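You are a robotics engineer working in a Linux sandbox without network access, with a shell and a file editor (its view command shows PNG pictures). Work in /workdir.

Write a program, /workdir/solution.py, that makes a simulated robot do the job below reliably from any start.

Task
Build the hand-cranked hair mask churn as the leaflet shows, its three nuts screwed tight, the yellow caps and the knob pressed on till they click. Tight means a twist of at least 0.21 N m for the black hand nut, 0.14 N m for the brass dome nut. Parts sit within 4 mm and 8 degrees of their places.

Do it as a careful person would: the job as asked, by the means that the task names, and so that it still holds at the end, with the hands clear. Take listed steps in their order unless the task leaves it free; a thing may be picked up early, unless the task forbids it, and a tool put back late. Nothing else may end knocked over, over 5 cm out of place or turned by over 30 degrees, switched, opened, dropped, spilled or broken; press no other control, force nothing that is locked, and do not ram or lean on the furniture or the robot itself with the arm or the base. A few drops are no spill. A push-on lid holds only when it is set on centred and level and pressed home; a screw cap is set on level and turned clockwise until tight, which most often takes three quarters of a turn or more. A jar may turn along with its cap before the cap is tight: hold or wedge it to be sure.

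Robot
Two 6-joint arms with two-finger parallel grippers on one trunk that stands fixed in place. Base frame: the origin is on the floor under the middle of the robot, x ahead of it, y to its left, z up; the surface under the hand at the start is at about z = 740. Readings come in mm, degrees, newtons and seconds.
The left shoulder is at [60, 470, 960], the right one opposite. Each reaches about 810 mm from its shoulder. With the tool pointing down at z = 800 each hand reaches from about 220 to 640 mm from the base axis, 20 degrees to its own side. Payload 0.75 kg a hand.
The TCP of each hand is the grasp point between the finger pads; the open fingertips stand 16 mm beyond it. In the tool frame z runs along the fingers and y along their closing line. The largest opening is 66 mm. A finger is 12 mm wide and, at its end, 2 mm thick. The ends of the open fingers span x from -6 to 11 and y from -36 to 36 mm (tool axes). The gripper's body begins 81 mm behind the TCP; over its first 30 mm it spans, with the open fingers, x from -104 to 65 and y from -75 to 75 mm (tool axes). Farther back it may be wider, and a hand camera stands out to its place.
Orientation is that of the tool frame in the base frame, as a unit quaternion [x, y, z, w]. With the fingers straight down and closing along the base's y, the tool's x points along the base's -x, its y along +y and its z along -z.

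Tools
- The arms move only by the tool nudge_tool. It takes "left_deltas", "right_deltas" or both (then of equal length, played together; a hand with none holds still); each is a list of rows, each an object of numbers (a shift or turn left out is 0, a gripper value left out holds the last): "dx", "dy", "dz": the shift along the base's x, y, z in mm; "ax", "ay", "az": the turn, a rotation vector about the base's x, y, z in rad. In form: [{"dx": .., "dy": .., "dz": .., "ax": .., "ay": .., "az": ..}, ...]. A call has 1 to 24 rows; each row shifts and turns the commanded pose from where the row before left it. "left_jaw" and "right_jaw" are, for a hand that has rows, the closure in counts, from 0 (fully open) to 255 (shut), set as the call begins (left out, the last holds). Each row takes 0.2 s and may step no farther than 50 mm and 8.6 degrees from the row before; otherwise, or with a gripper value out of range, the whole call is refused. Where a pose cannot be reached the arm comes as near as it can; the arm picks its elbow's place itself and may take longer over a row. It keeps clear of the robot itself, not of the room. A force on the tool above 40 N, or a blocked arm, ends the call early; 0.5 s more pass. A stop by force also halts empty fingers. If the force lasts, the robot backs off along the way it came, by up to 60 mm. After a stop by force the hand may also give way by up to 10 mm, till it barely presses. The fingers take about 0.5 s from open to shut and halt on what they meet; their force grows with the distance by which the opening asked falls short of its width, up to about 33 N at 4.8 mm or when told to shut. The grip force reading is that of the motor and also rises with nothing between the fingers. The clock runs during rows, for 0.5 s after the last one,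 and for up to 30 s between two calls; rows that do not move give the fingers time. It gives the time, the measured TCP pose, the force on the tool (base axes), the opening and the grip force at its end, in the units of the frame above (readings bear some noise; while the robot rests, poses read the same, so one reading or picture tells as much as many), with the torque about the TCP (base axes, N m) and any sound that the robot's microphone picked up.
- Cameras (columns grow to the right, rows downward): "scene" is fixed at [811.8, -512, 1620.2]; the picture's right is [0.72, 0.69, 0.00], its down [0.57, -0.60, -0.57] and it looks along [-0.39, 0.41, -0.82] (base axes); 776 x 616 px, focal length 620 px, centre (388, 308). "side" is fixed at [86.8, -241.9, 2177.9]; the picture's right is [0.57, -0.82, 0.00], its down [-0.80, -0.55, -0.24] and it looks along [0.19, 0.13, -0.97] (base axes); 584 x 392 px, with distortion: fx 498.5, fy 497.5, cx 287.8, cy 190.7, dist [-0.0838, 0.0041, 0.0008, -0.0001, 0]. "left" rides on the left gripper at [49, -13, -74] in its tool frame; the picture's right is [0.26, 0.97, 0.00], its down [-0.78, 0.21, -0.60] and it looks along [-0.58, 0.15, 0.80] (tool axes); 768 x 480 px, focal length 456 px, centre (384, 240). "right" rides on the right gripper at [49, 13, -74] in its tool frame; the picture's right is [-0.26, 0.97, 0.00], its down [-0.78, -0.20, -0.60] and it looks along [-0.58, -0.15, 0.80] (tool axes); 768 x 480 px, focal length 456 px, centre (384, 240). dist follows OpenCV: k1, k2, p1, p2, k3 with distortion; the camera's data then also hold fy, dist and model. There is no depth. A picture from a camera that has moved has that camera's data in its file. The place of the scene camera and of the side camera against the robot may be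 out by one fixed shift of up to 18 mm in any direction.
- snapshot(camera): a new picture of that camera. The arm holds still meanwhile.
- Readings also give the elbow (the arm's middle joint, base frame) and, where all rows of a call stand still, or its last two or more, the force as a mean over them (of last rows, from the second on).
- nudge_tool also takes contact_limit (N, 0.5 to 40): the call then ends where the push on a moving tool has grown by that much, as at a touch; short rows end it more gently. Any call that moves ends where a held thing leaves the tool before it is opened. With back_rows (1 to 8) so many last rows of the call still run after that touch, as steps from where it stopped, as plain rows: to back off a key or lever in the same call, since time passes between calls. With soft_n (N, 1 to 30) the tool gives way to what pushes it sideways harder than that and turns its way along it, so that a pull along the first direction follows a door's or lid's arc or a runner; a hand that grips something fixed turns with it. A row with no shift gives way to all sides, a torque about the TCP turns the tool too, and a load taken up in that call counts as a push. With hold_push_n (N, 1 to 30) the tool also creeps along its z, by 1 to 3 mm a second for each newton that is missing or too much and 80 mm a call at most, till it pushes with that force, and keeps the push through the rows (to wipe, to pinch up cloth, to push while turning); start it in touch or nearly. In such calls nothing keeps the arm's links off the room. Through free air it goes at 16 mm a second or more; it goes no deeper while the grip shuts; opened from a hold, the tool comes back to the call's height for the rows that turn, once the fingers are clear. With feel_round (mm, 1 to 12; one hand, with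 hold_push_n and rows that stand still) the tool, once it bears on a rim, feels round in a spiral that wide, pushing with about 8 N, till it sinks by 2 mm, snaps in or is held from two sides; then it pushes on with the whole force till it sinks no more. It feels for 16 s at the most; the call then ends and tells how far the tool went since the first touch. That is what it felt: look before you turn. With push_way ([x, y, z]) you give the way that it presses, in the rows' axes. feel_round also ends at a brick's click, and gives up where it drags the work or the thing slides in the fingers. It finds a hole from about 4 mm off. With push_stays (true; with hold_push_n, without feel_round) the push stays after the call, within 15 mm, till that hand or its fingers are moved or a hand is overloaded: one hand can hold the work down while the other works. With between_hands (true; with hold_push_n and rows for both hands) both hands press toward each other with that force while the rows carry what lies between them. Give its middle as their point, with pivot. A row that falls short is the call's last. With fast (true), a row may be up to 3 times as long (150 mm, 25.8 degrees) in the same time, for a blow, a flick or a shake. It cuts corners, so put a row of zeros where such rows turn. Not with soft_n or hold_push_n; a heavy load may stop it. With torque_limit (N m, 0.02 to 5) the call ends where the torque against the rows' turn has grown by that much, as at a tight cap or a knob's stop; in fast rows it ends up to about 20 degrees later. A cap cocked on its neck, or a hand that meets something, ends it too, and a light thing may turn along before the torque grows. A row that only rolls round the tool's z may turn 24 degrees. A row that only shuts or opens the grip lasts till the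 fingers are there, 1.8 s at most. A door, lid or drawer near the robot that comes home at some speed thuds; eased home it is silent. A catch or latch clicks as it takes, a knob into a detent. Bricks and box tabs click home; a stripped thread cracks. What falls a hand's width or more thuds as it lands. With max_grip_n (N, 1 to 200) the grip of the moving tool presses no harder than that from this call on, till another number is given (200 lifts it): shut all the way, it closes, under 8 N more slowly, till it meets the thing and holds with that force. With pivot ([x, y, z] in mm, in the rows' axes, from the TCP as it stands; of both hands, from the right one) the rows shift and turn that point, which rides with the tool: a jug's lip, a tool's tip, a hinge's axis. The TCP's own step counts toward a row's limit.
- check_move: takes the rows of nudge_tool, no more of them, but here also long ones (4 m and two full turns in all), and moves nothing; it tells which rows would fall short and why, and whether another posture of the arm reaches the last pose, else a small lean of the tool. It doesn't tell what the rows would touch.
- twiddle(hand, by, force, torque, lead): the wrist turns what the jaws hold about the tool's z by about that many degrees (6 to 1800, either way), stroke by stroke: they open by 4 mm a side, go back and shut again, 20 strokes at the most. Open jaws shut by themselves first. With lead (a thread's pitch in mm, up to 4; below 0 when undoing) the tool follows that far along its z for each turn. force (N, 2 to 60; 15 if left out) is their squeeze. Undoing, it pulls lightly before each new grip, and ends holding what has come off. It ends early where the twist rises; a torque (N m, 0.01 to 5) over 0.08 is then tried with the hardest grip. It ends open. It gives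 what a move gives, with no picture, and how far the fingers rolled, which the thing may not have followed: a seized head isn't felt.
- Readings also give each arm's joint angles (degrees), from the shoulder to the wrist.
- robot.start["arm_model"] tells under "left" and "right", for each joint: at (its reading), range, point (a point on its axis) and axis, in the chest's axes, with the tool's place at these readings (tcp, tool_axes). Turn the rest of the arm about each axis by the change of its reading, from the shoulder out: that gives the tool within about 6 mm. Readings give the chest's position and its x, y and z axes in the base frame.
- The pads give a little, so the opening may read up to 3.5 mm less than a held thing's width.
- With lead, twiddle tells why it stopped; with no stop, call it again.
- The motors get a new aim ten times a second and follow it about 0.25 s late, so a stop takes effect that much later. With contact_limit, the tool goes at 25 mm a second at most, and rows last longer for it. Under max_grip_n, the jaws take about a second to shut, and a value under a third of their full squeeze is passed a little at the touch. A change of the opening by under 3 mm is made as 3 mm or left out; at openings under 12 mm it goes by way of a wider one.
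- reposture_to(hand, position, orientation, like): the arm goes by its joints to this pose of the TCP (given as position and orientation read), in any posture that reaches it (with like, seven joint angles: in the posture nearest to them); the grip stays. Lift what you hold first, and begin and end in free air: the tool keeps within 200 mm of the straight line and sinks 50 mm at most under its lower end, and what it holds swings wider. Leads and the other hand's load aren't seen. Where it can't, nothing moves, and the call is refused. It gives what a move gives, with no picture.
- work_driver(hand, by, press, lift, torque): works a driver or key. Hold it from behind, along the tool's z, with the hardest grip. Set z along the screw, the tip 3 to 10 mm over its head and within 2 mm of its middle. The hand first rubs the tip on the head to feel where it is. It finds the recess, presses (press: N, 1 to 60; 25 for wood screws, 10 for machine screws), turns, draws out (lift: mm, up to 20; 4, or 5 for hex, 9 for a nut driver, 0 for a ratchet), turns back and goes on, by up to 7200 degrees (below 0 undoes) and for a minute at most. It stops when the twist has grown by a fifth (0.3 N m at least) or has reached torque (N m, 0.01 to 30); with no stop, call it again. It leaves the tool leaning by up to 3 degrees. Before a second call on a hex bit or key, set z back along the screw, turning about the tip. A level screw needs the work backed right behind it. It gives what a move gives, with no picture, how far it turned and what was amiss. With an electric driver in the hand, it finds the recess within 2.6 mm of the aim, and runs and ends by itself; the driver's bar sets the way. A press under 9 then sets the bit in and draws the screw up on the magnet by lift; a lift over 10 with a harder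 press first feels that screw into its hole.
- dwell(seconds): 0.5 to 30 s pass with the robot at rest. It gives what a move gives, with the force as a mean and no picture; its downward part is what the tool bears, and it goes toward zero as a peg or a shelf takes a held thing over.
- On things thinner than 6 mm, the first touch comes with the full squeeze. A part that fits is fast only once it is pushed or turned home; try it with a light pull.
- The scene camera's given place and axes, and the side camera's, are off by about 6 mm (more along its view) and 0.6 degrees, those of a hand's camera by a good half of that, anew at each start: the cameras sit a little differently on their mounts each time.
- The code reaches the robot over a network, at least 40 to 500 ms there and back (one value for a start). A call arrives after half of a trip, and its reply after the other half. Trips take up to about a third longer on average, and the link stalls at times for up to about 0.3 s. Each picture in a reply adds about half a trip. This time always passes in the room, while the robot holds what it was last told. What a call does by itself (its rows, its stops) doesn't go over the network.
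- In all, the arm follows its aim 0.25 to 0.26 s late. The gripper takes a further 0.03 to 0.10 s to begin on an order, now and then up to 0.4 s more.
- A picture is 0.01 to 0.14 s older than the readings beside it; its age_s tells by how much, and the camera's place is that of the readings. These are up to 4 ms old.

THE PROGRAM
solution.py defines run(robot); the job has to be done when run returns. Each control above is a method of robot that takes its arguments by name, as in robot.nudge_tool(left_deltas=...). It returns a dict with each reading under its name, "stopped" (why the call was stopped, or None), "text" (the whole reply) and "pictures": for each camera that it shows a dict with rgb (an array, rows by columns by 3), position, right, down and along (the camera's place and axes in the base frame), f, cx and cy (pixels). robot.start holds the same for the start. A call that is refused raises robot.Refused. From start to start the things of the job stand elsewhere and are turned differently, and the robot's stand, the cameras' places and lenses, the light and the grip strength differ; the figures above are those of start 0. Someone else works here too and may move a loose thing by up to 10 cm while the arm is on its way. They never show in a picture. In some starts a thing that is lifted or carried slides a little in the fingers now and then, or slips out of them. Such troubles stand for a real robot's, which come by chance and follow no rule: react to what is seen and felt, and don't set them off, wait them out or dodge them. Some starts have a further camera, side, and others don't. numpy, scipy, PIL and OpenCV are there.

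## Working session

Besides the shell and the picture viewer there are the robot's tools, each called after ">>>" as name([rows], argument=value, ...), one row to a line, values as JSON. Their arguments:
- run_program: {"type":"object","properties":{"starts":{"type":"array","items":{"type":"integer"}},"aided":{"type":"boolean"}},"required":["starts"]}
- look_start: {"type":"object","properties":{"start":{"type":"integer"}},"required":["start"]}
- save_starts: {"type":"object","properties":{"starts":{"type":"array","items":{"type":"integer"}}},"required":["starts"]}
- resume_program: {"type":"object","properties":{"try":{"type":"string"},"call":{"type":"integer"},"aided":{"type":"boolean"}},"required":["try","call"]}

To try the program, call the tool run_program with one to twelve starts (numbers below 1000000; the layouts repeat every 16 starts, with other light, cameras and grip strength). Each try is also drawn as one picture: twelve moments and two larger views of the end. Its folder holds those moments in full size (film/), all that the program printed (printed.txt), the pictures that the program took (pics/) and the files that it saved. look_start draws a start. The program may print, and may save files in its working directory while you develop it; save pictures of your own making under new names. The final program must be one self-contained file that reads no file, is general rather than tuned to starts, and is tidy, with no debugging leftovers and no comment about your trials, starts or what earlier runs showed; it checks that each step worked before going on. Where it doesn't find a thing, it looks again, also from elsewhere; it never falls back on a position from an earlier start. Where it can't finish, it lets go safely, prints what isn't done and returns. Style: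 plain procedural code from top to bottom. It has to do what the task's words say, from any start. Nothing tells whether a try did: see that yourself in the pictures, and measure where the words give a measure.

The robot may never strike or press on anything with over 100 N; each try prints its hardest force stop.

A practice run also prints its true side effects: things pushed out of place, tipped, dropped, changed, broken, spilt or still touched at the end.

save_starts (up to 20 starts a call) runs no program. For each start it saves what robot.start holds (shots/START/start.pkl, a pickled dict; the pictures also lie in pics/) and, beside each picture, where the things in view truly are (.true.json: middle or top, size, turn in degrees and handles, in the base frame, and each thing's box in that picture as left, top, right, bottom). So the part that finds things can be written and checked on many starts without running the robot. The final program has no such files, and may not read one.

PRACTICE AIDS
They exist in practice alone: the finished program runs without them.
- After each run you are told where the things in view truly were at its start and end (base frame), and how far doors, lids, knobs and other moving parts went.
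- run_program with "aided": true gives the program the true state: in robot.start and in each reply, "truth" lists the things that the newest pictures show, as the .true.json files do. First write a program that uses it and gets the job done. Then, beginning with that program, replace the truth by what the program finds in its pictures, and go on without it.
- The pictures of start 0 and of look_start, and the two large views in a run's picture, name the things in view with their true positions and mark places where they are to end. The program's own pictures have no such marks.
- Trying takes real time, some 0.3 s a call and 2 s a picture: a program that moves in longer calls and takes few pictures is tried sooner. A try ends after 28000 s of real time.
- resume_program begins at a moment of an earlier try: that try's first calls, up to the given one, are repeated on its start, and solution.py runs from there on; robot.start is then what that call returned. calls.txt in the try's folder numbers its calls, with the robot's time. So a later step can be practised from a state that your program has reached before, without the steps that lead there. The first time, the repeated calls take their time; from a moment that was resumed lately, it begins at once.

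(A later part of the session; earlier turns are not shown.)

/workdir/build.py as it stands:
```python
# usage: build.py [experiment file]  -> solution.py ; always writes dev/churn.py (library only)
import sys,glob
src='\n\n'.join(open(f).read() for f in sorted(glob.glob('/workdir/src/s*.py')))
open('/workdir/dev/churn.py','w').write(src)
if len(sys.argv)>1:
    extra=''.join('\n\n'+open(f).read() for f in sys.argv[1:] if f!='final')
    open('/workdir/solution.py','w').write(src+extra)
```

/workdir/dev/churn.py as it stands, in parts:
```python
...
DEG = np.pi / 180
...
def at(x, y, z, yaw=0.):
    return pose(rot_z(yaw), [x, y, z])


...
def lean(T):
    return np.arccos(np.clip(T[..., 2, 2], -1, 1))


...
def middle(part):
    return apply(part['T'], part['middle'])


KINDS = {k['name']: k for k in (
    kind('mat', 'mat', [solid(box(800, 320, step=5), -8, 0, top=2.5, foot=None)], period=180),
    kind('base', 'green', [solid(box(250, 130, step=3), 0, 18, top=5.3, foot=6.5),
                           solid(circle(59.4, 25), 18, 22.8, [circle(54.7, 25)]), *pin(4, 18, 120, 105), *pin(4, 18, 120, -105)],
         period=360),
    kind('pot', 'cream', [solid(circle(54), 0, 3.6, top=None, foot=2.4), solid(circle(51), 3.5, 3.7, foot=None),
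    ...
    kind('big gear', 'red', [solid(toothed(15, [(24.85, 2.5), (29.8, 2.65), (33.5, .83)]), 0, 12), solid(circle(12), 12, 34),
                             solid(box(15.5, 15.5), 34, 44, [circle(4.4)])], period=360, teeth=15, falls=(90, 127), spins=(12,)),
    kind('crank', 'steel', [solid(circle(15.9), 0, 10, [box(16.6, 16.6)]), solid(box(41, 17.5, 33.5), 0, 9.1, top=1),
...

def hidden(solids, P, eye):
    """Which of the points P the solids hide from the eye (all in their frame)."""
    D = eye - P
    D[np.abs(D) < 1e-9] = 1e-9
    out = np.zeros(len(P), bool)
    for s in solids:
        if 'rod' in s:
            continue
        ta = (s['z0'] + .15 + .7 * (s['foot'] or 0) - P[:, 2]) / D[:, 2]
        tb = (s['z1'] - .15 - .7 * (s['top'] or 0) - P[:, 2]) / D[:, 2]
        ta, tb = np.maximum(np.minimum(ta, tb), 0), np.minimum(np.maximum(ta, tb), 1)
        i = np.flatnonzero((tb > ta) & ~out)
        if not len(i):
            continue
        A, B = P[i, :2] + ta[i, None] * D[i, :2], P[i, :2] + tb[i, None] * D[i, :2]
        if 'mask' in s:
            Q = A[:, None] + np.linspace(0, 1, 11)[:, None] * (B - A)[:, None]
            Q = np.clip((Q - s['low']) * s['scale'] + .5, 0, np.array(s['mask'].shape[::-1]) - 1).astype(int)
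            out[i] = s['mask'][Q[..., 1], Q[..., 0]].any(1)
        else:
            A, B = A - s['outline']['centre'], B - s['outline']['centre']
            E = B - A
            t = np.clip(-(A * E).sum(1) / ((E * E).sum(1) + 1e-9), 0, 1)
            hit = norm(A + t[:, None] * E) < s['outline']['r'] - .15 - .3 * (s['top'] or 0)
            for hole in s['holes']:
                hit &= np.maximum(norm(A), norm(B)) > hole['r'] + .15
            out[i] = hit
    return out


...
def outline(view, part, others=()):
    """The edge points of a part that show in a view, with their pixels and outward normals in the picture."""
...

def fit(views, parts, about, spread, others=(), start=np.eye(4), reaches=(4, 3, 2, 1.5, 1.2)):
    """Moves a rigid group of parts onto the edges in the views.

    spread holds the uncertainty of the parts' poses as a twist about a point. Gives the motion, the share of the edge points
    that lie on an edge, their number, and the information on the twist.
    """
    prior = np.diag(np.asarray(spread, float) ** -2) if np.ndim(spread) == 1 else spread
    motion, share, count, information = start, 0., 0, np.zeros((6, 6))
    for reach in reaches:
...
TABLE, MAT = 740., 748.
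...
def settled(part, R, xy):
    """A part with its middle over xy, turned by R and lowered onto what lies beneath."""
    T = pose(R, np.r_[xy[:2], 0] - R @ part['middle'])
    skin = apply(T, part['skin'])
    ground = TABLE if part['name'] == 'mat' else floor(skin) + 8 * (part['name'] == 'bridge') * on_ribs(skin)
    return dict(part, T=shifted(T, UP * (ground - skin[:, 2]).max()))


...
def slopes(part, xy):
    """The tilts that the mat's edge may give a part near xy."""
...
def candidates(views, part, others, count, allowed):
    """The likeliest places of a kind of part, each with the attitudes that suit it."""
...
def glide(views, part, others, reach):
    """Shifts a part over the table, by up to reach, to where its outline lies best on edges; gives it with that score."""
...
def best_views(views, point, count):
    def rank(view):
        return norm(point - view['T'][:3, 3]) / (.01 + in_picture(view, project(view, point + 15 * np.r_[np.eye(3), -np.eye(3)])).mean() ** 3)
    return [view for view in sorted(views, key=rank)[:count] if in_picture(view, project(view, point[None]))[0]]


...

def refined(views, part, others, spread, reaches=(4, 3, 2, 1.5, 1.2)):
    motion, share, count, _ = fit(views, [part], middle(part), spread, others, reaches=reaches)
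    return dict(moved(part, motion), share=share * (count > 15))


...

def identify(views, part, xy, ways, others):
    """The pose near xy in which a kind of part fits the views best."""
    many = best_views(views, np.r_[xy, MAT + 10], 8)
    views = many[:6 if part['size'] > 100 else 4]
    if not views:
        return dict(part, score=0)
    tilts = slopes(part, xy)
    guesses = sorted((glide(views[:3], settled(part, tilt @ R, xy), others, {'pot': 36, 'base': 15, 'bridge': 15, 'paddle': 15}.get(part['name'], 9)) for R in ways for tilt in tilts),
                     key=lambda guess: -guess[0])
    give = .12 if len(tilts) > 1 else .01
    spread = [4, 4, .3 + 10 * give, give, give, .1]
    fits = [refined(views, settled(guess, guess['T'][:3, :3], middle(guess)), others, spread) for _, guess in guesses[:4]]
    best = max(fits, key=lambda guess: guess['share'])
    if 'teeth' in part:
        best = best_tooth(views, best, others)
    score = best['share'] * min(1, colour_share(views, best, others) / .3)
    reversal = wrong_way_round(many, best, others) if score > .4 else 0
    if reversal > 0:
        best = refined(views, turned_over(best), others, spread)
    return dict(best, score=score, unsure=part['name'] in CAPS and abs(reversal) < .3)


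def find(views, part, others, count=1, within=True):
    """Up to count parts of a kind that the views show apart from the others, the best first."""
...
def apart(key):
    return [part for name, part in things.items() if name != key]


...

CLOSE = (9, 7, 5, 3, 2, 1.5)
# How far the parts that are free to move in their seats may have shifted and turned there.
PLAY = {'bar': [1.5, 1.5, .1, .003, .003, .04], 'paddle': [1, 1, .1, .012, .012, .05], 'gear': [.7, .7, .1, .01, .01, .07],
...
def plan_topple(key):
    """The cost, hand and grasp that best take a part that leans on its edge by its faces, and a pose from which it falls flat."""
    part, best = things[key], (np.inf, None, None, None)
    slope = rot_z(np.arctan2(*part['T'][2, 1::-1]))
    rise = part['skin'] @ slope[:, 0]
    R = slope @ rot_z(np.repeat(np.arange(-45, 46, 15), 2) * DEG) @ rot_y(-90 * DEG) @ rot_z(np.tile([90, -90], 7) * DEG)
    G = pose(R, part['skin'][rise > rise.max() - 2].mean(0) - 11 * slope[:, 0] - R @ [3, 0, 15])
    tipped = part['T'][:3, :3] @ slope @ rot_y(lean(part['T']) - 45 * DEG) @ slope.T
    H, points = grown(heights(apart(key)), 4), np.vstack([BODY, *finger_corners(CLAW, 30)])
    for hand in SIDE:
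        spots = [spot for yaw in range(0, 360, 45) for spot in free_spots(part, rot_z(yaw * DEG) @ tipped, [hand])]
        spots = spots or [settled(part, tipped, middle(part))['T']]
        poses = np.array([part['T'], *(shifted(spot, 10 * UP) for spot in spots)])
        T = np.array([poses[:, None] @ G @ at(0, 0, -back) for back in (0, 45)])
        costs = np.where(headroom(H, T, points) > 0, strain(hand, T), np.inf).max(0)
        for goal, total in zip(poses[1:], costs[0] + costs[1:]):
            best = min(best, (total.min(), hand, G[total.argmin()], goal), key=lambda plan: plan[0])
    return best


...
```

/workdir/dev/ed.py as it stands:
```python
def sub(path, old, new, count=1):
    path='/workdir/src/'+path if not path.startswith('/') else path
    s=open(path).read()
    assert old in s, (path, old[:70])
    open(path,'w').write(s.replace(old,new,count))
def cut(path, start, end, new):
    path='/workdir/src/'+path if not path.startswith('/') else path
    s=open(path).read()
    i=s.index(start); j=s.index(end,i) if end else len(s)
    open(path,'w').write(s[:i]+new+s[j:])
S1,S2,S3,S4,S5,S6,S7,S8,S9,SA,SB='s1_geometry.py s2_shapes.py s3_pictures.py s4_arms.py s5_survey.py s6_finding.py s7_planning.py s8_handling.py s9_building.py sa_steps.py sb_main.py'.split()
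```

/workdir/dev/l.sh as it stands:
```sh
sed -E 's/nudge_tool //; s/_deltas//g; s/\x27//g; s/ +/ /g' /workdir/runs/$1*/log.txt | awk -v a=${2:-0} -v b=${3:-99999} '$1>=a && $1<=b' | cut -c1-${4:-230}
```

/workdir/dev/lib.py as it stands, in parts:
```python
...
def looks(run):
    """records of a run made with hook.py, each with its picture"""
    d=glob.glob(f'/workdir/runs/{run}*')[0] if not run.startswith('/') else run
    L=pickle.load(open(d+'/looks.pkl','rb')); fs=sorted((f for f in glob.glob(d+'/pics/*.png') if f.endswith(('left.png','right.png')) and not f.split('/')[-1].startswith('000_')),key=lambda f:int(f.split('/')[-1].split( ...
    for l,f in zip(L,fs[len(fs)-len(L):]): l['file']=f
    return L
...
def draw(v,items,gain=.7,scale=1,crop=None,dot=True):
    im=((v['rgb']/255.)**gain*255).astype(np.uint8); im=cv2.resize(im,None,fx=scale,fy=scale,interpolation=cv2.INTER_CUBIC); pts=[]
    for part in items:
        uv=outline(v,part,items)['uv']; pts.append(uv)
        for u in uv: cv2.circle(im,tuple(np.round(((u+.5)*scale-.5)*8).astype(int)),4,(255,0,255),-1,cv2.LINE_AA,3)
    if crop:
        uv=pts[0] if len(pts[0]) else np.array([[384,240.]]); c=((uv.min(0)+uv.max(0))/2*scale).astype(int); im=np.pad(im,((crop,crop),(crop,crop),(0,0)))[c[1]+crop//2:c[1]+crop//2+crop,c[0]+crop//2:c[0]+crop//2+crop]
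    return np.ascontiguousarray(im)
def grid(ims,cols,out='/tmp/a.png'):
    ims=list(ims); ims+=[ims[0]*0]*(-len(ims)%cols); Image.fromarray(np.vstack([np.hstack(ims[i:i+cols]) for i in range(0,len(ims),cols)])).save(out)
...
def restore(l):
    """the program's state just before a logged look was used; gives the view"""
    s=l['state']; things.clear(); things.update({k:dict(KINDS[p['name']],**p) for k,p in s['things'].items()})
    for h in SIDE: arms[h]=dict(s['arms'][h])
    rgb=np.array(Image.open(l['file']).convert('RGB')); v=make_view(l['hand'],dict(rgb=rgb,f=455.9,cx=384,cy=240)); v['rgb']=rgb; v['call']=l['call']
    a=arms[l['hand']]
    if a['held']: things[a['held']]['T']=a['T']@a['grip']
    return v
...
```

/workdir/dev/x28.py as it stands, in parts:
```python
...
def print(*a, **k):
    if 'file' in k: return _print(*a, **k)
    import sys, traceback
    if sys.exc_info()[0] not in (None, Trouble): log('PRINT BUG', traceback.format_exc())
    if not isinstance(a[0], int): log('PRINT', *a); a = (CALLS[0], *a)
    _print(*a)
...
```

```bash
cd /workdir; cat runs/042_start11/printed.txt | grep -v "^  " | head -30; sh dev/l.sh 042_start11 46 130 200 | cut -c1-200 | head -90
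```

```text
73 found pot 0.64 [548.3 232.9 783.1] tilt 0 was [456.2  11.  748.1]
73 upset big gear 3.0402805501744807
102 found big gear 0.44 [ 469.4 -282.6  768.2] tilt 127 was [ 482.  -288.   792.6]
102 topple big gear (np.float64(0.8545691249924889), 'right')
108 Traceback (most recent call last):
<run_path>.Trouble: the big gear has slipped out of the right hand

123 found big gear 0.47 [ 457.4 -256.6  767.7] tilt 127 was [ 471.8 -282.8  881.7]
123 upset crank 7.942301321442004
154 found crank 0.8 [437.4 284.7 761.3] tilt 90 was [ 426.  -192.   789.1]
154 topple crank (np.float64(1.1384590616184291), 'left')
158 Traceback (most recent call last):
<run_path>.Trouble: the crank has slipped out of the left hand

216 found crank 0.65 [ 440.3 -203.2  761.3] tilt 0 was [437.  285.2 801.4]
216 upset bar 6.887929671767248
335 Traceback (most recent call last):
<run_path>.Trouble: the bar is nowhere to be seen

Traceback (most recent call last):
<run_path>.Trouble: the bar is nowhere to be seen

During handling of the above exception, another exception occurred:

Traceback (most recent call last):
<run_path>.Trouble: the bar is nowhere to be seen
47 {right: 21} t=100 r p=[ 289.9 -401. 1040.3] F=[4.4 0.9 1.3] w=66.0 g=0.0 
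47 wrong way knob -0.22 5
47 wrong way knob 0.0 6
47 wrong way knob -0.29 5
47 wrong way cap -0.41 5
47 wrong way cap -0.45 5
47 wrong way cap -0.09 2
47 wrong way cap -0.31 3
47 wrong way dome nut -0.13 2
47 wrong way dome nut -0.35 3
47 wrong way dome nut 0.04 4
48 {left: 24, left_jaw: 0} t=135 l p=[404.1 64.3 974.7] F=[-7.3 7.3 -2.7] w=66.0 g=0.1 
49 {left: 5, left_jaw: 0} t=137 l p=[382.2 7.3 937.2] F=[-7.9 10.2 -2.7] w=66.0 g=0.0 
51 {left: 15, left_jaw: 0} t=141 l p=[335.9 62. 941.7] F=[ 5.9 -7.4 0.1] w=66.0 g=0.0 
53 {left: 18, left_jaw: 0} t=146 l p=[403.2 31.6 937. ] F=[-7.3 8.3 -1.7] w=66.0 g=0.1 
55 {left: 11, left_jaw: 0} t=149 l p=[448.7 53.5 936.3] F=[ 9.5 -9.7 1.6] w=66.0 g=0.1 
57 {left: 12, left_jaw: 0} t=152 l p=[355.3 -40.9 924.9] F=[ 5.5 -9.8 0.6] w=66.0 g=0.1 
59 {left: 24} t=158 l p=[ 344.6 330.1 1044.6] F=[ 5.7 -2.6 1.2] w=66.0 g=0.1 
60 {left: 7} t=160 l p=[ 289.1 393.3 1043. ] F=[ 4. -1. 1.8] w=66.0 g=0.1 
61 {right: 24, right_jaw: 0} t=165 r p=[384.2 -31.2 952.9] F=[-4.4 -5.6 -1.3] w=66.0 g=0.0 
62 {right: 3, right_jaw: 0} t=166 r p=[372.5 0.4 931.6] F=[1.8 2.5 0.5] w=66.0 g=0.1 
64 {right: 9, right_jaw: 0} t=169 r p=[333.3 -43.7 939.7] F=[ 4.5 6.6 -0.6] w=66.0 g=0.1 
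66 {right: 18, right_jaw: 0} t=174 r p=[367.6 78.3 931.2] F=[-5. -9.6 -1.7] w=66.0 g=0.0 
68 {right: 15, right_jaw: 0} t=178 r p=[434.6 -48. 923. ] F=[5. 5.5 0.2] w=66.0 g=0.0 
70 {right: 9, right_jaw: 0} t=180 r p=[384.4 -37.9 938.5] F=[-5.6 -7.6 -1.1] w=66.0 g=0.0 
72 {right: 24} t=186 r p=[ 311. -374.8 1049.1] F=[3.8 1.9 1.8] w=66.0 g=0.2 
73 {right: 3} t=187 r p=[ 291.8 -394.8 1043.7] F=[3.8 0.8 2.6] w=66.0 g=0.0 
73 found pot 0.64 [548.3 232.9 783.1] tilt 0 was [456.2 11. 748.1]
73 upset big gear 3.0402805501744807
74 {right: 24, right_jaw: 0} t=194 r p=[ 491.9 -348.2 916.6] F=[-4.1 -2.3 -0.2] w=66.0 g=0.1 
75 {right: 15, right_jaw: 0} t=198 r p=[ 544. -245.8 799.7] F=[-4.2 -3. 2. ] w=66.0 g=0.1 
76 part big gear True 0.85 [-0.6 0.7 -0.4] [ 0.1 0.3 -0.1] at [-237.6 -107.4 -0.8] tool [-54. -12.9 56.4]
77 {right: 7, right_jaw: 116} t=200 r p=[ 597. -238.6 820.7] F=[-5.1 -3.7 1.7] w=36.1 g=0.1 
78 {right: 4} t=202 r p=[ 595.2 -236.2 796.9] F=[-3.5 -2.1 1.2] w=36.1 g=0.1 
79 {right: 7} t=204 r p=[ 597.5 -238.7 785.9] F=[-4.8 -3.9 2.1] w=36.1 g=0.1 
80 {right: 3} t=205 r p=[ 597.4 -238.1 775.2] F=[-4.3 -2.9 2.3] w=36.1 g=0.0 
81 {right: 1, max_grip_n: 200, right_jaw: 255} t=206 r p=[ 598. -237.4 775.3] F=[-1.8 -1.6 2.1] w=22.9 g=32.8 
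82 {right: 6} t=208 r p=[ 596.2 -238.4 811.5] F=[ 5.9 2.9 -5.3] w=22.9 g=33.1 
83 {right: 24} t=214 r p=[ 491.8 -292.6 814.4] F=[-2. -3. 1.3] w=22.9 g=32.9 
84 {right: 17} t=218 r p=[ 471.3 -288.5 809.8] F=[-3.6 -3.4 1.7] w=22.9 g=33.2 
85 {right: 4} t=219 r p=[ 471.2 -288.7 786.8] F=[-3.4 -2.8 2.4] w=22.9 g=33.1 
86 {right: 1, right_jaw: 85} t=220 r p=[ 472.1 -288.1 786.5] F=[-0.7 -0.6 1.4] w=44.0 g=0.1 
87 {right: 6} t=222 r p=[ 451.2 -256.4 814.6] F=[ 0.5 0. -4.5] w=44.0 g=0.1 
88 {right: 1, right_jaw: 31} t=223 r p=[ 451.1 -255.9 815.7] F=[-0.7 0.3 -3. ] w=57.9 g=0.0 
89 {right: 2} t=224 r p=[ 450.6 -257.4 840.1] F=[ 4. 4.7 -3.3] w=57.9 g=0.0 
90 {right: 24} t=230 r p=[ 336.3 -384. 1009.2] F=[ 5.1 1.7 -0.3] w=57.9 g=0.0 
91 {right: 8} t=232 r p=[ 287.7 -391. 1043.1] F=[4.1 1. 1.3] w=57.9 g=0.1 
92 {right: 12, right_jaw: 0} t=235 r p=[ 409.5 -286.5 936.6] F=[-4.1 -2.6 -1.2] w=66.0 g=0.0 
94 {right: 11, right_jaw: 0} t=238 r p=[ 359.2 -338.3 938.5] F=[ 5. 2.6 -0.4] w=66.0 g=0.0 
96 {right: 24, right_jaw: 0} t=244 r p=[ 427.1 -165.6 938.7] F=[-5.8 -4.9 -0.6] w=66.0 g=0.1 
98 {right: 15, right_jaw: 0} t=248 r p=[ 487.9 -320. 939.2] F=[ 5.9 2. -0.9] w=66.0 g=0.0 
100 {right: 11, right_jaw: 0} t=251 r p=[ 412.2 -334.7 938.5] F=[5.7 1.5 0.4] w=66.0 g=0.0 
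102 {right: 10} t=254 r p=[ 288.2 -397.9 1042.1] F=[3.4 1.2 1. ] w=66.0 g=0.0 
102 found big gear 0.44 [ 469.4 -282.6 768.2] tilt 127 was [ 482. -288. 792.6]
102 topple big gear (np.float64(0.8545691249924889), right)
103 {right: 24, right_jaw: 139} t=265 r p=[ 451.9 -244.2 860.4] F=[-4.4 -4.2 0.7] w=29.9 g=0.1 
104 {right: 4} t=267 r p=[ 451.3 -252.8 834.2] F=[0.4 0.8 2.2] w=29.9 g=0.1 
105 {right: 7} t=269 r p=[ 465.9 -277.5 803.5] F=[-0.1 0.6 2.3] w=29.9 g=0.0 
106 {right: 1, max_grip_n: 200, right_jaw: 255} t=270 r p=[ 465.6 -277.8 802.4] F=[-3.2 -1.3 4.8] w=11.7 g=32.8 
107 {right: 6} t=272 r p=[ 465.6 -277.6 841.8] F=[ 1.3 0.7 -4.5] w=11.7 g=33.1 
108 {right: 9} t=275 r p=[ 465.9 -275.4 914.5] F=[2.9 1.3 1.1] w=0.0 g=25.7 stopped in row 8 (right hand): the held thing left the tool; the commanded pose is now the measured one heard: thud
108 Traceback (most recent call last):
109 {right: 1, right_jaw: 201} t=276 r p=[ 465.9 -275.4 914.4] F=[0.7 0.8 0.7] w=14.1 g=0.1 
110 {right: 3} t=277 r p=[ 466.9 -274.8 962.9] F=[ 0.8 0.4 -2.8] w=14.1 g=0.1 
111 {right: 23} t=282 r p=[ 287.3 -394.2 1042.5] F=[4.1 2. 2.7] w=14.1 g=0.1 
112 {right: 12, right_jaw: 0} t=285 r p=[ 399.4 -280.2 939.2] F=[-5.4 -2.4 -0.8] w=65.6 g=0.1 
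114 {right: 11, right_jaw: 0} t=288 r p=[ 348.3 -333. 938.1] F=[4.4 2. 0. ] w=65.6 g=0.0 
116 {right: 24, right_jaw: 0} t=294 r p=[ 417.6 -160.3 935.2] F=[-4.9 -3.7 0.1] w=65.6 g=0.1 
118 {right: 20, right_jaw: 0} t=299 r p=[ 447.9 -326.7 975.3] F=[6. 1.9 0.8] w=65.6 g=0.0 
119 {right: 5} t=301 r p=[ 446.2 -323.1 922.8] F=[0.2 0.5 3. ] w=65.6 g=0.1 
121 {right: 8, right_jaw: 0} t=303 r p=[ 400.3 -330.9 937.8] F=[ 5.3 2.5 -1.5] w=65.6 g=0.0 
123 {right: 10} t=306 r p=[ 290. -395.2 1042.9] F=[3.5 1.1 0.1] w=65.6 g=0.1 
123 found big gear 0.47 [ 457.4 -256.6 767.7] tilt 127 was [ 471.8 -282.8 881.7]
123 upset crank 7.942301321442004
124 {right: 24, right_jaw: 0} t=317 r p=[ 444.9 -205.2 832.1] F=[-2.8 -1.4 1.3] w=65.6 g=0.0 
125 {right: 2, right_jaw: 0} t=318 r p=[ 445.1 -198.2 819. ] F=[-4.5 -2.7 1.9] w=65.6 g=0.0 
126 part crank True 0.75 [0.6 1.5 0.6] [-0.1 0. -5.1] at [-200.6 49.5 0.4] tool [ 9.6 0.5 65.5]
127 {right: 3, right_jaw: 85} t=320 r p=[ 447.1 -195.4 789.8] F=[ 1. -0.1 2.2] w=43.6 g=0.1 
128 {right: 7} t=322 r p=[ 450. -196.1 777.3] F=[1.2 0.2 1.9] w=43.6 g=0.1 
129 {right: 2} t=323 r p=[ 449.7 -196.6 768.8] F=[-0.5 0. 2.4] w=43.6 g=0.0 
130 {right: 1, max_grip_n: 200, right_jaw: 255} t=324 r p=[ 449.7 -196.3 768.8] F=[-0.1 1. 4.6] w=30.1 g=32.8 
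```

View /workdir/runs/042_start11/film.png

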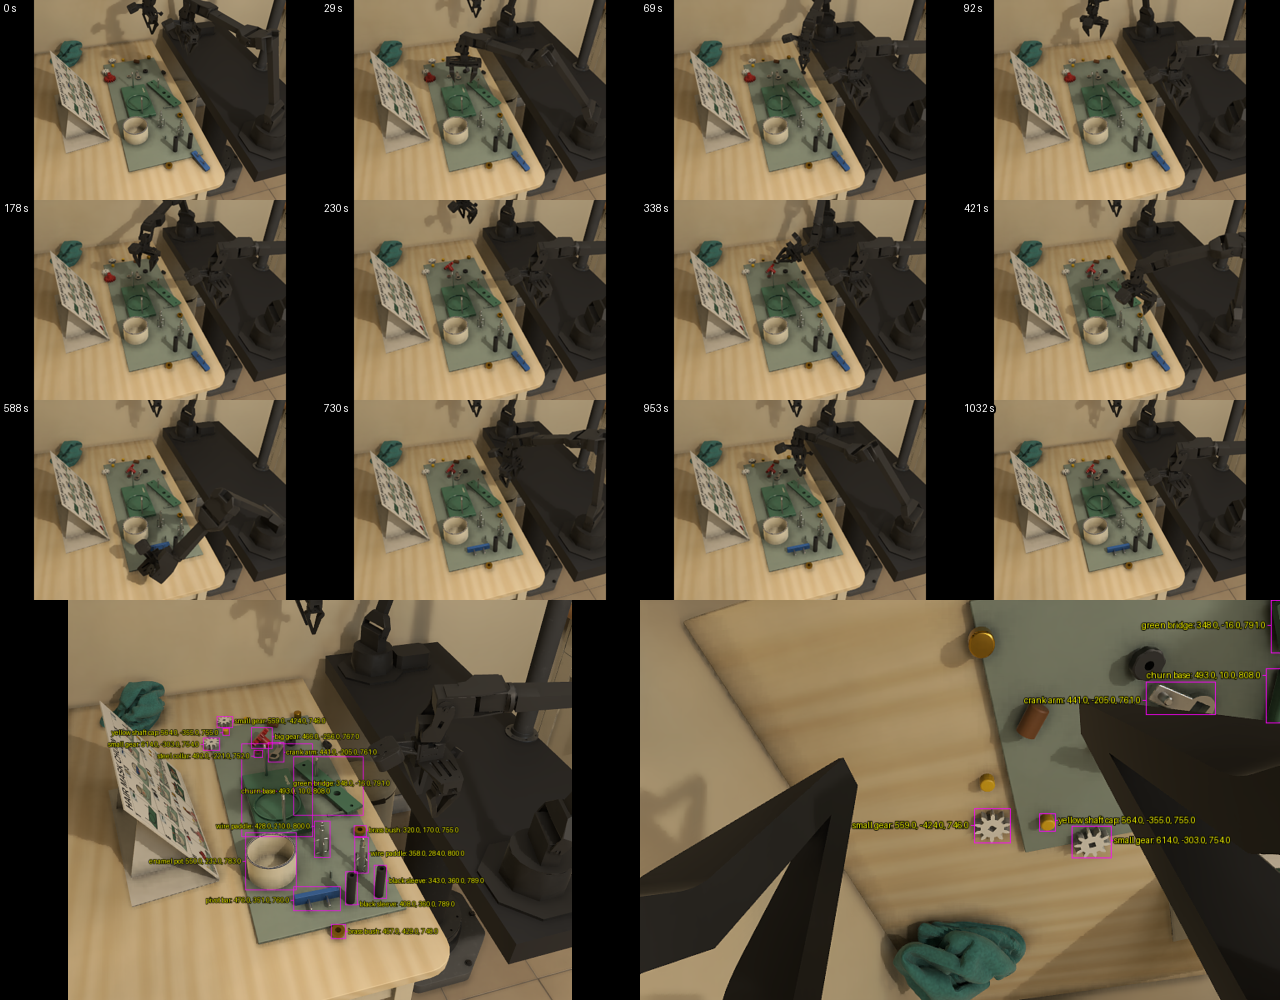

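```bash
cd /workdir/dev; export OMP_NUM_THREADS=1; cat > t_tmp.py <<'E'
from lib import *
import time
A=looks('042_start11'); ims=[]
for key,a,b in (('big gear',88,102),('crank',135,154),('bar',225,262)):
    L=[l for l in A if a<l['call']<=b]; V=[restore(l) for l in L]; print(key,[l['call'] for l in L])
    t=time.time(); F=find(V,dict(KINDS[key],fallen=True),apart(key)); print(time.time()-t)
    for f in F: print(round(f['score'],2),round(f['share'],2),middle(f),lean(f['T'])/DEG,[len(outline(v,f,apart(key))['uv']) for v in best_views(V,middle(f),4)])
    print([ (xy,len(w)) for xy,w in candidates(V,dict(KINDS[key],fallen=True),apart(key),4,True)])
    p=middle(F[0]) if key!='bar' else np.array([475,351,760.]); f=F[0] if key!='bar' else dict(F[0],T=at(*p))
    W=best_views(V,p,4); ims+=[draw(v,[f]+[F[0]]*(key=='bar'),scale=2,crop=400) for v in W]+[np.zeros((400,400,3),np.uint8)]*(4-len(W))
grid(ims,4)
E
python3 t_tmp.py
```

```text
big gear [93, 95, 97, 99, 101]
5.02522611618042
0.44 0.44 [ 469.36 -282.59  768.22] 127.18777385284956 [350, 286, 309, 352]
0.26 0.26 [ 488.41 -272.28  769.96] 0.2168998693598499 [537, 527, 502, 490]
0.26 0.26 [ 486.02 -298.1   767.97] 127.25755228439742 [327, 350, 296, 303]
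[(array([ 476., -284.]), 106), (array([ 496., -304.]), 103), (array([ 496., -264.]), 102), (array([ 456., -304.]), 106)]
crank [144, 146, 149, 151, 153]
10.337868690490723
0.8 0.8 [437.36 284.71 761.32] 90.2811476042066 [240]
0.66 0.66 [ 439.97 -203.67  761.13] 0.1704151779787584 [405, 382, 409, 414]
0.44 0.44 [ 466.82 -198.79  761.7 ] 0.2940419817254969 [411, 414, 381, 427]
0.34 0.34 [ 435.69 -176.81  761.54] 0.3657460148998857 [433, 414, 424, 410]
0.31 0.31 [ 435.42 -253.12  759.36] 110.25051437718095 [339, 293, 297, 246]
[(array([ 440., -204.]), 136), (array([ 744., -108.]), 89), (array([ 464., -188.]), 227), (array([696., -24.]), 197)]
bar [238, 240, 242, 244, 246, 249, 251, 253, 255, 257, 259, 261]
3.6090099811553955
0.41 0.41 [477.53 348.94 756.4 ] 108.29298345901573 [283, 271, 378, 343]
0.3 0.3 [437.49 349.57 756.7 ] 109.24346466068528 [304, 311, 302, 134]
[(array([476., 340.]), 38), (array([516., 336.]), 65), (array([436., 340.]), 64), (array([528., 372.]), 63)]
```

View /tmp/a.png

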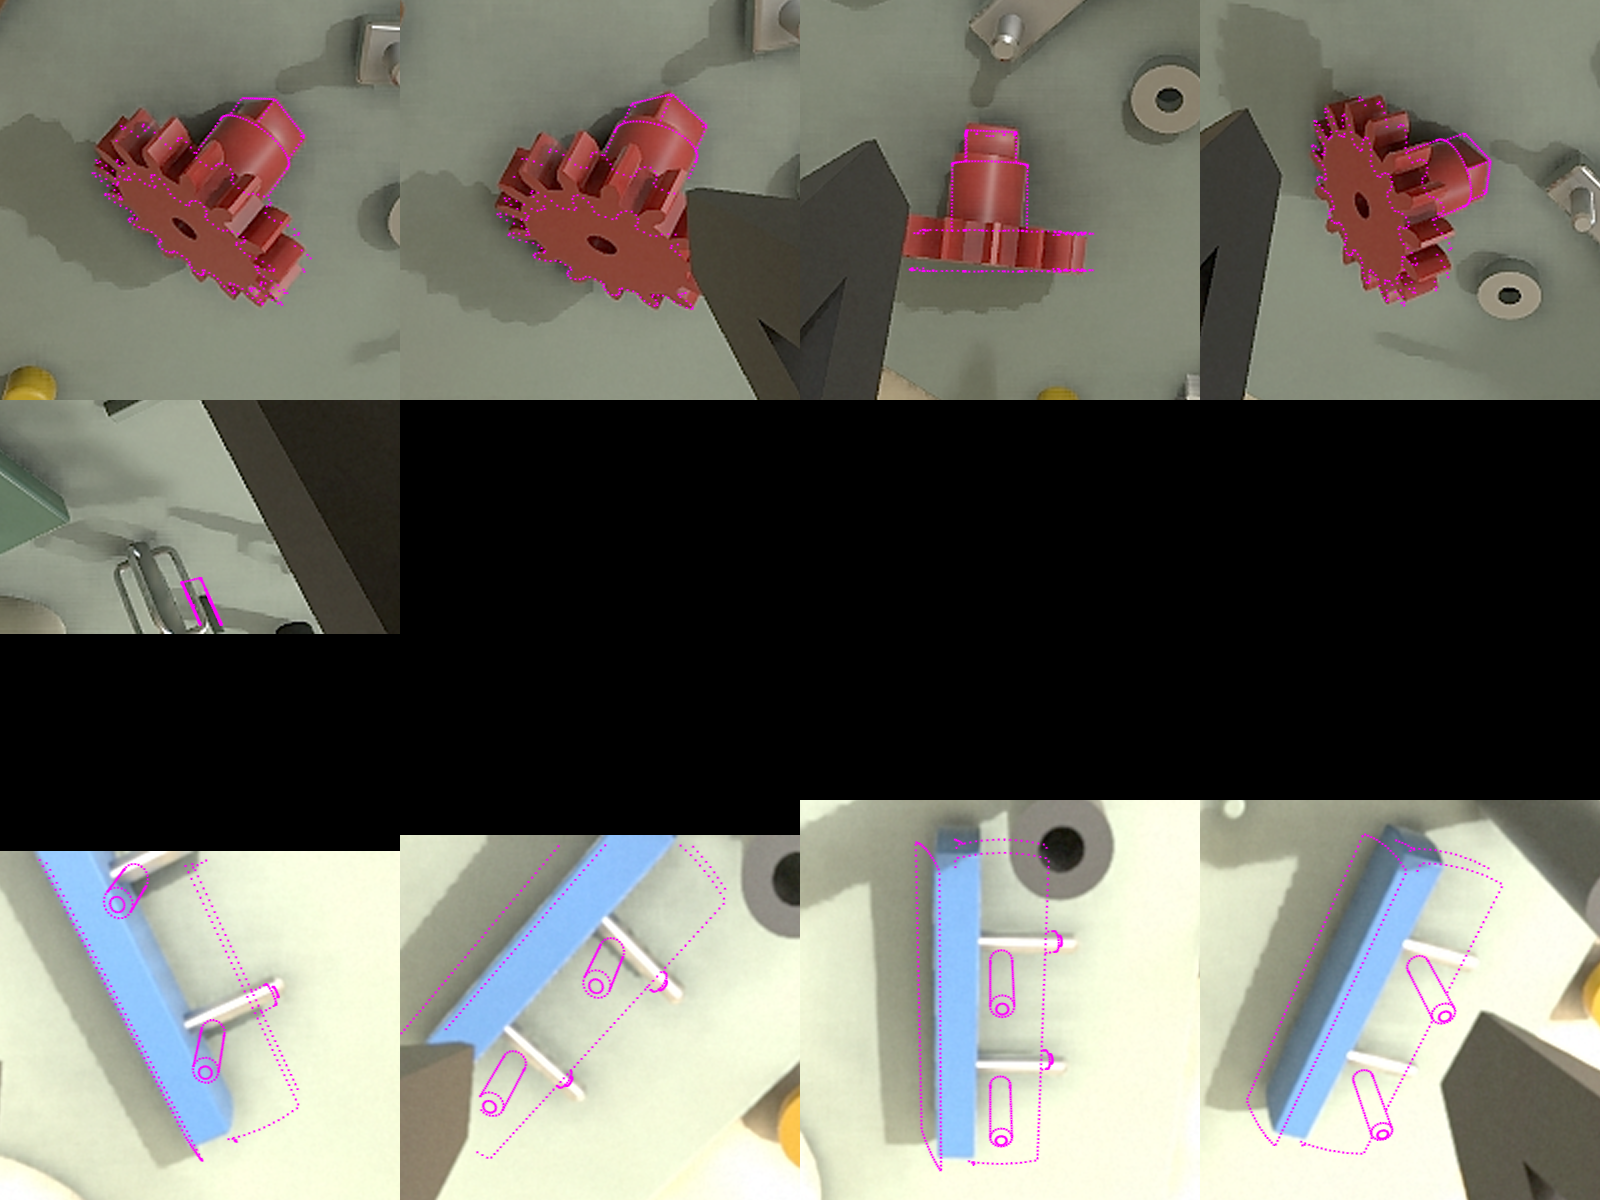

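```bash
cd /workdir/dev; export OMP_NUM_THREADS=1; python3 - <<'E'
from ed import *
cut(S6,"def identify(","    if 'teeth' in part:\n        best = best_tooth",'''def identify(views, part, xy, ways, others):
    """The pose near xy in which a kind of part fits the views best."""
    many = best_views(views, np.r_[xy, MAT + 10], 8)
    views, fallen = many[:6 if part['size'] > 100 else 4], part.get('fallen', False)
    if len(views) < 2:
        return dict(part, score=0)
    tilts = slopes(part, xy)
    reach = 36 if part['name'] == 'pot' else 15 if fallen or part['name'] in ('base', 'bridge', 'paddle') else 9
    guesses = sorted((glide(views[:3], settled(part, tilt @ R, xy), others, reach) for R in ways for tilt in tilts),
                     key=lambda guess: -guess[0])
    give = .12 if len(tilts) > 1 or fallen else .01
    spread = [4, 4, .3 + 10 * give, give, give, .1]
    fits = [refined(views, settled(guess, guess['T'][:3, :3], middle(guess)), others, spread, (7, 5)[:2 * fallen] + FINE)
            for _, guess in guesses[:4 + 8 * fallen]]
    best = max(fits, key=lambda guess: guess['share'])
''')
sub(S6,"def refined(views, part, others, spread, reaches=(4, 3, 2, 1.5, 1.2)):","def refined(views, part, others, spread, reaches=FINE):")
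sub(S3,"reaches=(4, 3, 2, 1.5, 1.2)):","reaches=FINE):")
sub(S3,"def hidden(solids, P, eye):","""# How far, in pixels, a fit looks for edges in one round after another: from a fair guess, and in a view from close by.
FINE, CLOSE = (4, 3, 2, 1.5, 1.2), (9, 7, 5, 3, 2, 1.5)


def hidden(solids, P, eye):""")
sub(S8,"CLOSE = (9, 7, 5, 3, 2, 1.5)\n","")
sub(S8,".mean(0) - 11 * slope[:, 0]",".mean(0) - (8 + np.ptp(rise) / 8) * slope[:, 0]")
sub(S2,"falls=(90, 127), spins=(12,)","falls=(90, 127), spins=(0, 12)")
E
python3 ../build.py; sed -i 's/f=F\[0\] if key!=.bar. else dict(F\[0\],T=at(\*p))/f=F[0]/; s/\[f\]+\[F\[0\]\]\*(key==.bar.)/[f]/' t_tmp.py; python3 t_tmp.py
```

```text
big gear [93, 95, 97, 99, 101]
11.027506589889526
0.73 0.73 [ 469.64 -282.41  765.35] 128.84839212291357 [350, 291, 354, 339]
0.3 0.3 [ 483.45 -296.62  766.23] 131.21036278119985 [323, 341, 297, 358]
0.29 0.29 [ 479.52 -277.64  781.55] 92.04081619400749 [290, 340, 524, 304]
[(array([ 476., -284.]), 208), (array([ 496., -304.]), 204), (array([ 496., -264.]), 198), (array([ 456., -304.]), 207)]
crank [144, 146, 149, 151, 153]
13.685449361801147
0.65 0.65 [ 439.89 -203.71  761.25] 0.4194511897447176 [404, 383, 409, 414]
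0.44 0.44 [ 466.69 -198.84  762.17] 0.8041855783925654 [411, 413, 382, 426]
0.34 0.34 [ 437.42 -246.85  762.09] 95.38729460230476 [221, 220, 155, 228]
0.34 0.34 [ 435.42 -176.98  762.16] 0.4872340942467029 [419, 415, 423, 410]
[(array([ 440., -204.]), 136), (array([ 744., -108.]), 89), (array([ 464., -188.]), 227), (array([696., -24.]), 197)]
bar [238, 240, 242, 244, 246, 249, 251, 253, 255, 257, 259, 261]
5.45122766494751
0.61 0.61 [473.71 352.64 760.2 ] 89.06510993174287 [293, 285, 434, 376]
0.42 0.42 [432.67 353.66 757.83] 92.62674980077449 [260, 278, 296, 180]
0.32 0.32 [511.54 351.73 760.69] 88.46770108339126 [441, 264, 432, 376]
[(array([476., 340.]), 38), (array([516., 336.]), 65), (array([436., 340.]), 64), (array([528., 372.]), 63)]
```

View /tmp/a.png

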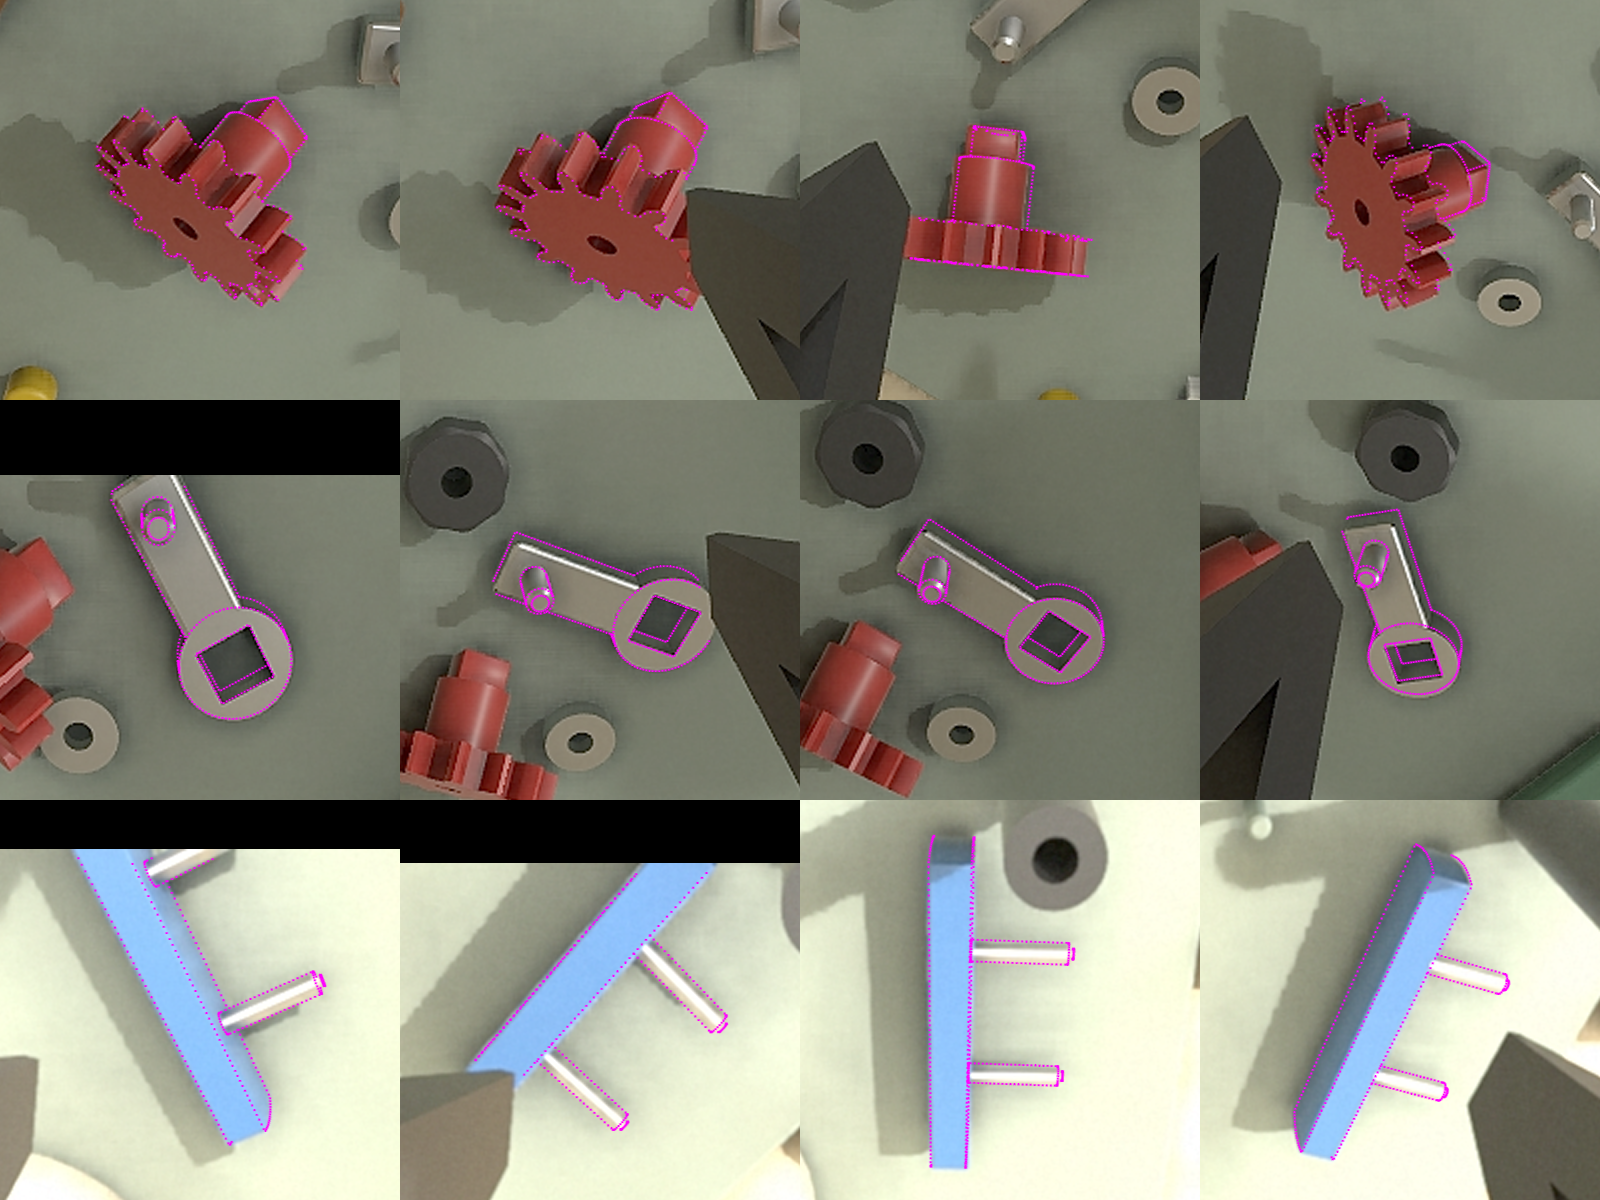

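```bash
cd /workdir; ls; ls dev; wc -l src/*.py; cat build.py; cat dev/b.sh; cat dev/x20.py
```

```text
build.py
dev
pics
runs
shots
solution.py
src
start0
__pycache__
b.sh
cal1.py
cal2.py
camu.py
churn.py
d_base.py
d_bridge.py
d_nut.py
d_nut2.py
d_small.py
dims.py
ed.py
ex.py
fing.py
hook.py
hook1.py
hook2.py
kin.py
l.sh
lib.py
models.py
old_trim.txt
plot.py
r.sh
s.sh
sheet.py
shs.py
src_031
src_033
src_034
src_041
t_axis.py
t_bar.py
t_cal.py
t_col.py
t_dry.py
t_fall.py
t_find.py
t_flip.py
t_foul.py
t_fric.py
t_grip.py
t_k.py
t_map.py
t_mat.py
t_meas.py
t_mount.py
t_plan.py
t_plan2.py
t_ratio.py
t_reg.py
t_rep.py
t_rest.py
t_sag.py
t_servo.py
t_slide.py
t_stat.py
t_stop.py
t_tmp.py
t_tmp2.py
t_vant.py
v.py
vis.py
x10.py
x11.py
x12.py
x13.py
x14.py
x15.py
x16.py
x17.py
x20.py
x21.py
x22.py
x23.py
x24.py
x25.py
x26.py
x27.py
x28.py
xlib.py
xput.py
    96 src/s1_geometry.py
   123 src/s2_shapes.py
   199 src/s3_pictures.py
   268 src/s4_arms.py
    46 src/s5_survey.py
   285 src/s6_finding.py
   278 src/s7_planning.py
   371 src/s8_handling.py
   102 src/s9_building.py
   355 src/sa_steps.py
    39 src/sb_main.py
  2162 total
# usage: build.py [experiment file]  -> solution.py ; always writes dev/churn.py (library only)
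import sys,glob
src='\n\n'.join(open(f).read() for f in sorted(glob.glob('/workdir/src/s*.py')))
open('/workdir/dev/churn.py','w').write(src)
if len(sys.argv)>1:
    extra=''.join('\n\n'+open(f).read() for f in sys.argv[1:] if f!='final')
    open('/workdir/solution.py','w').write(src+extra)
#!/bin/sh
# usage: dev/b.sh main.py  -> dev build
cd /workdir && python3 build.py dev/hook.py dev/hook1.py dev/hook2.py "$@" && python3 -c "import solution; print('ok', solution.run)"
_run, _print = run, print
def print(*a, **k):
    if 'file' in k: return _print(*a, **k)
    import sys, traceback
    if sys.exc_info()[0] not in (None, Trouble): log('PRINT BUG', traceback.format_exc()); _print('BUG', traceback.format_exc())
    if not isinstance(a[0], int): log('PRINT', *a); a = (CALLS[0], *a)
    _print(*a)
def _a(_, r): log({k: round(float(p.get('score', 0)), 2) for k, p in things.items()}); TAG[0] = ''; _pickle.dump(state(), open('state_survey.pkl', 'wb'))
wrap_fn('survey', _a, lambda: TAG.__setitem__(0, 'survey'))
def _a(_, r, *s): log('DONE', STEPS.index(s), s[0], f"t={LAST.get('clock', 0):.0f}", _time.strftime('%H:%M')); _pickle.dump(state(), open(f'state_{STEPS.index(s)}.pkl', 'wb'))
wrap_fn('install', _a)
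def run(r):
    _run(Counted(r))
```

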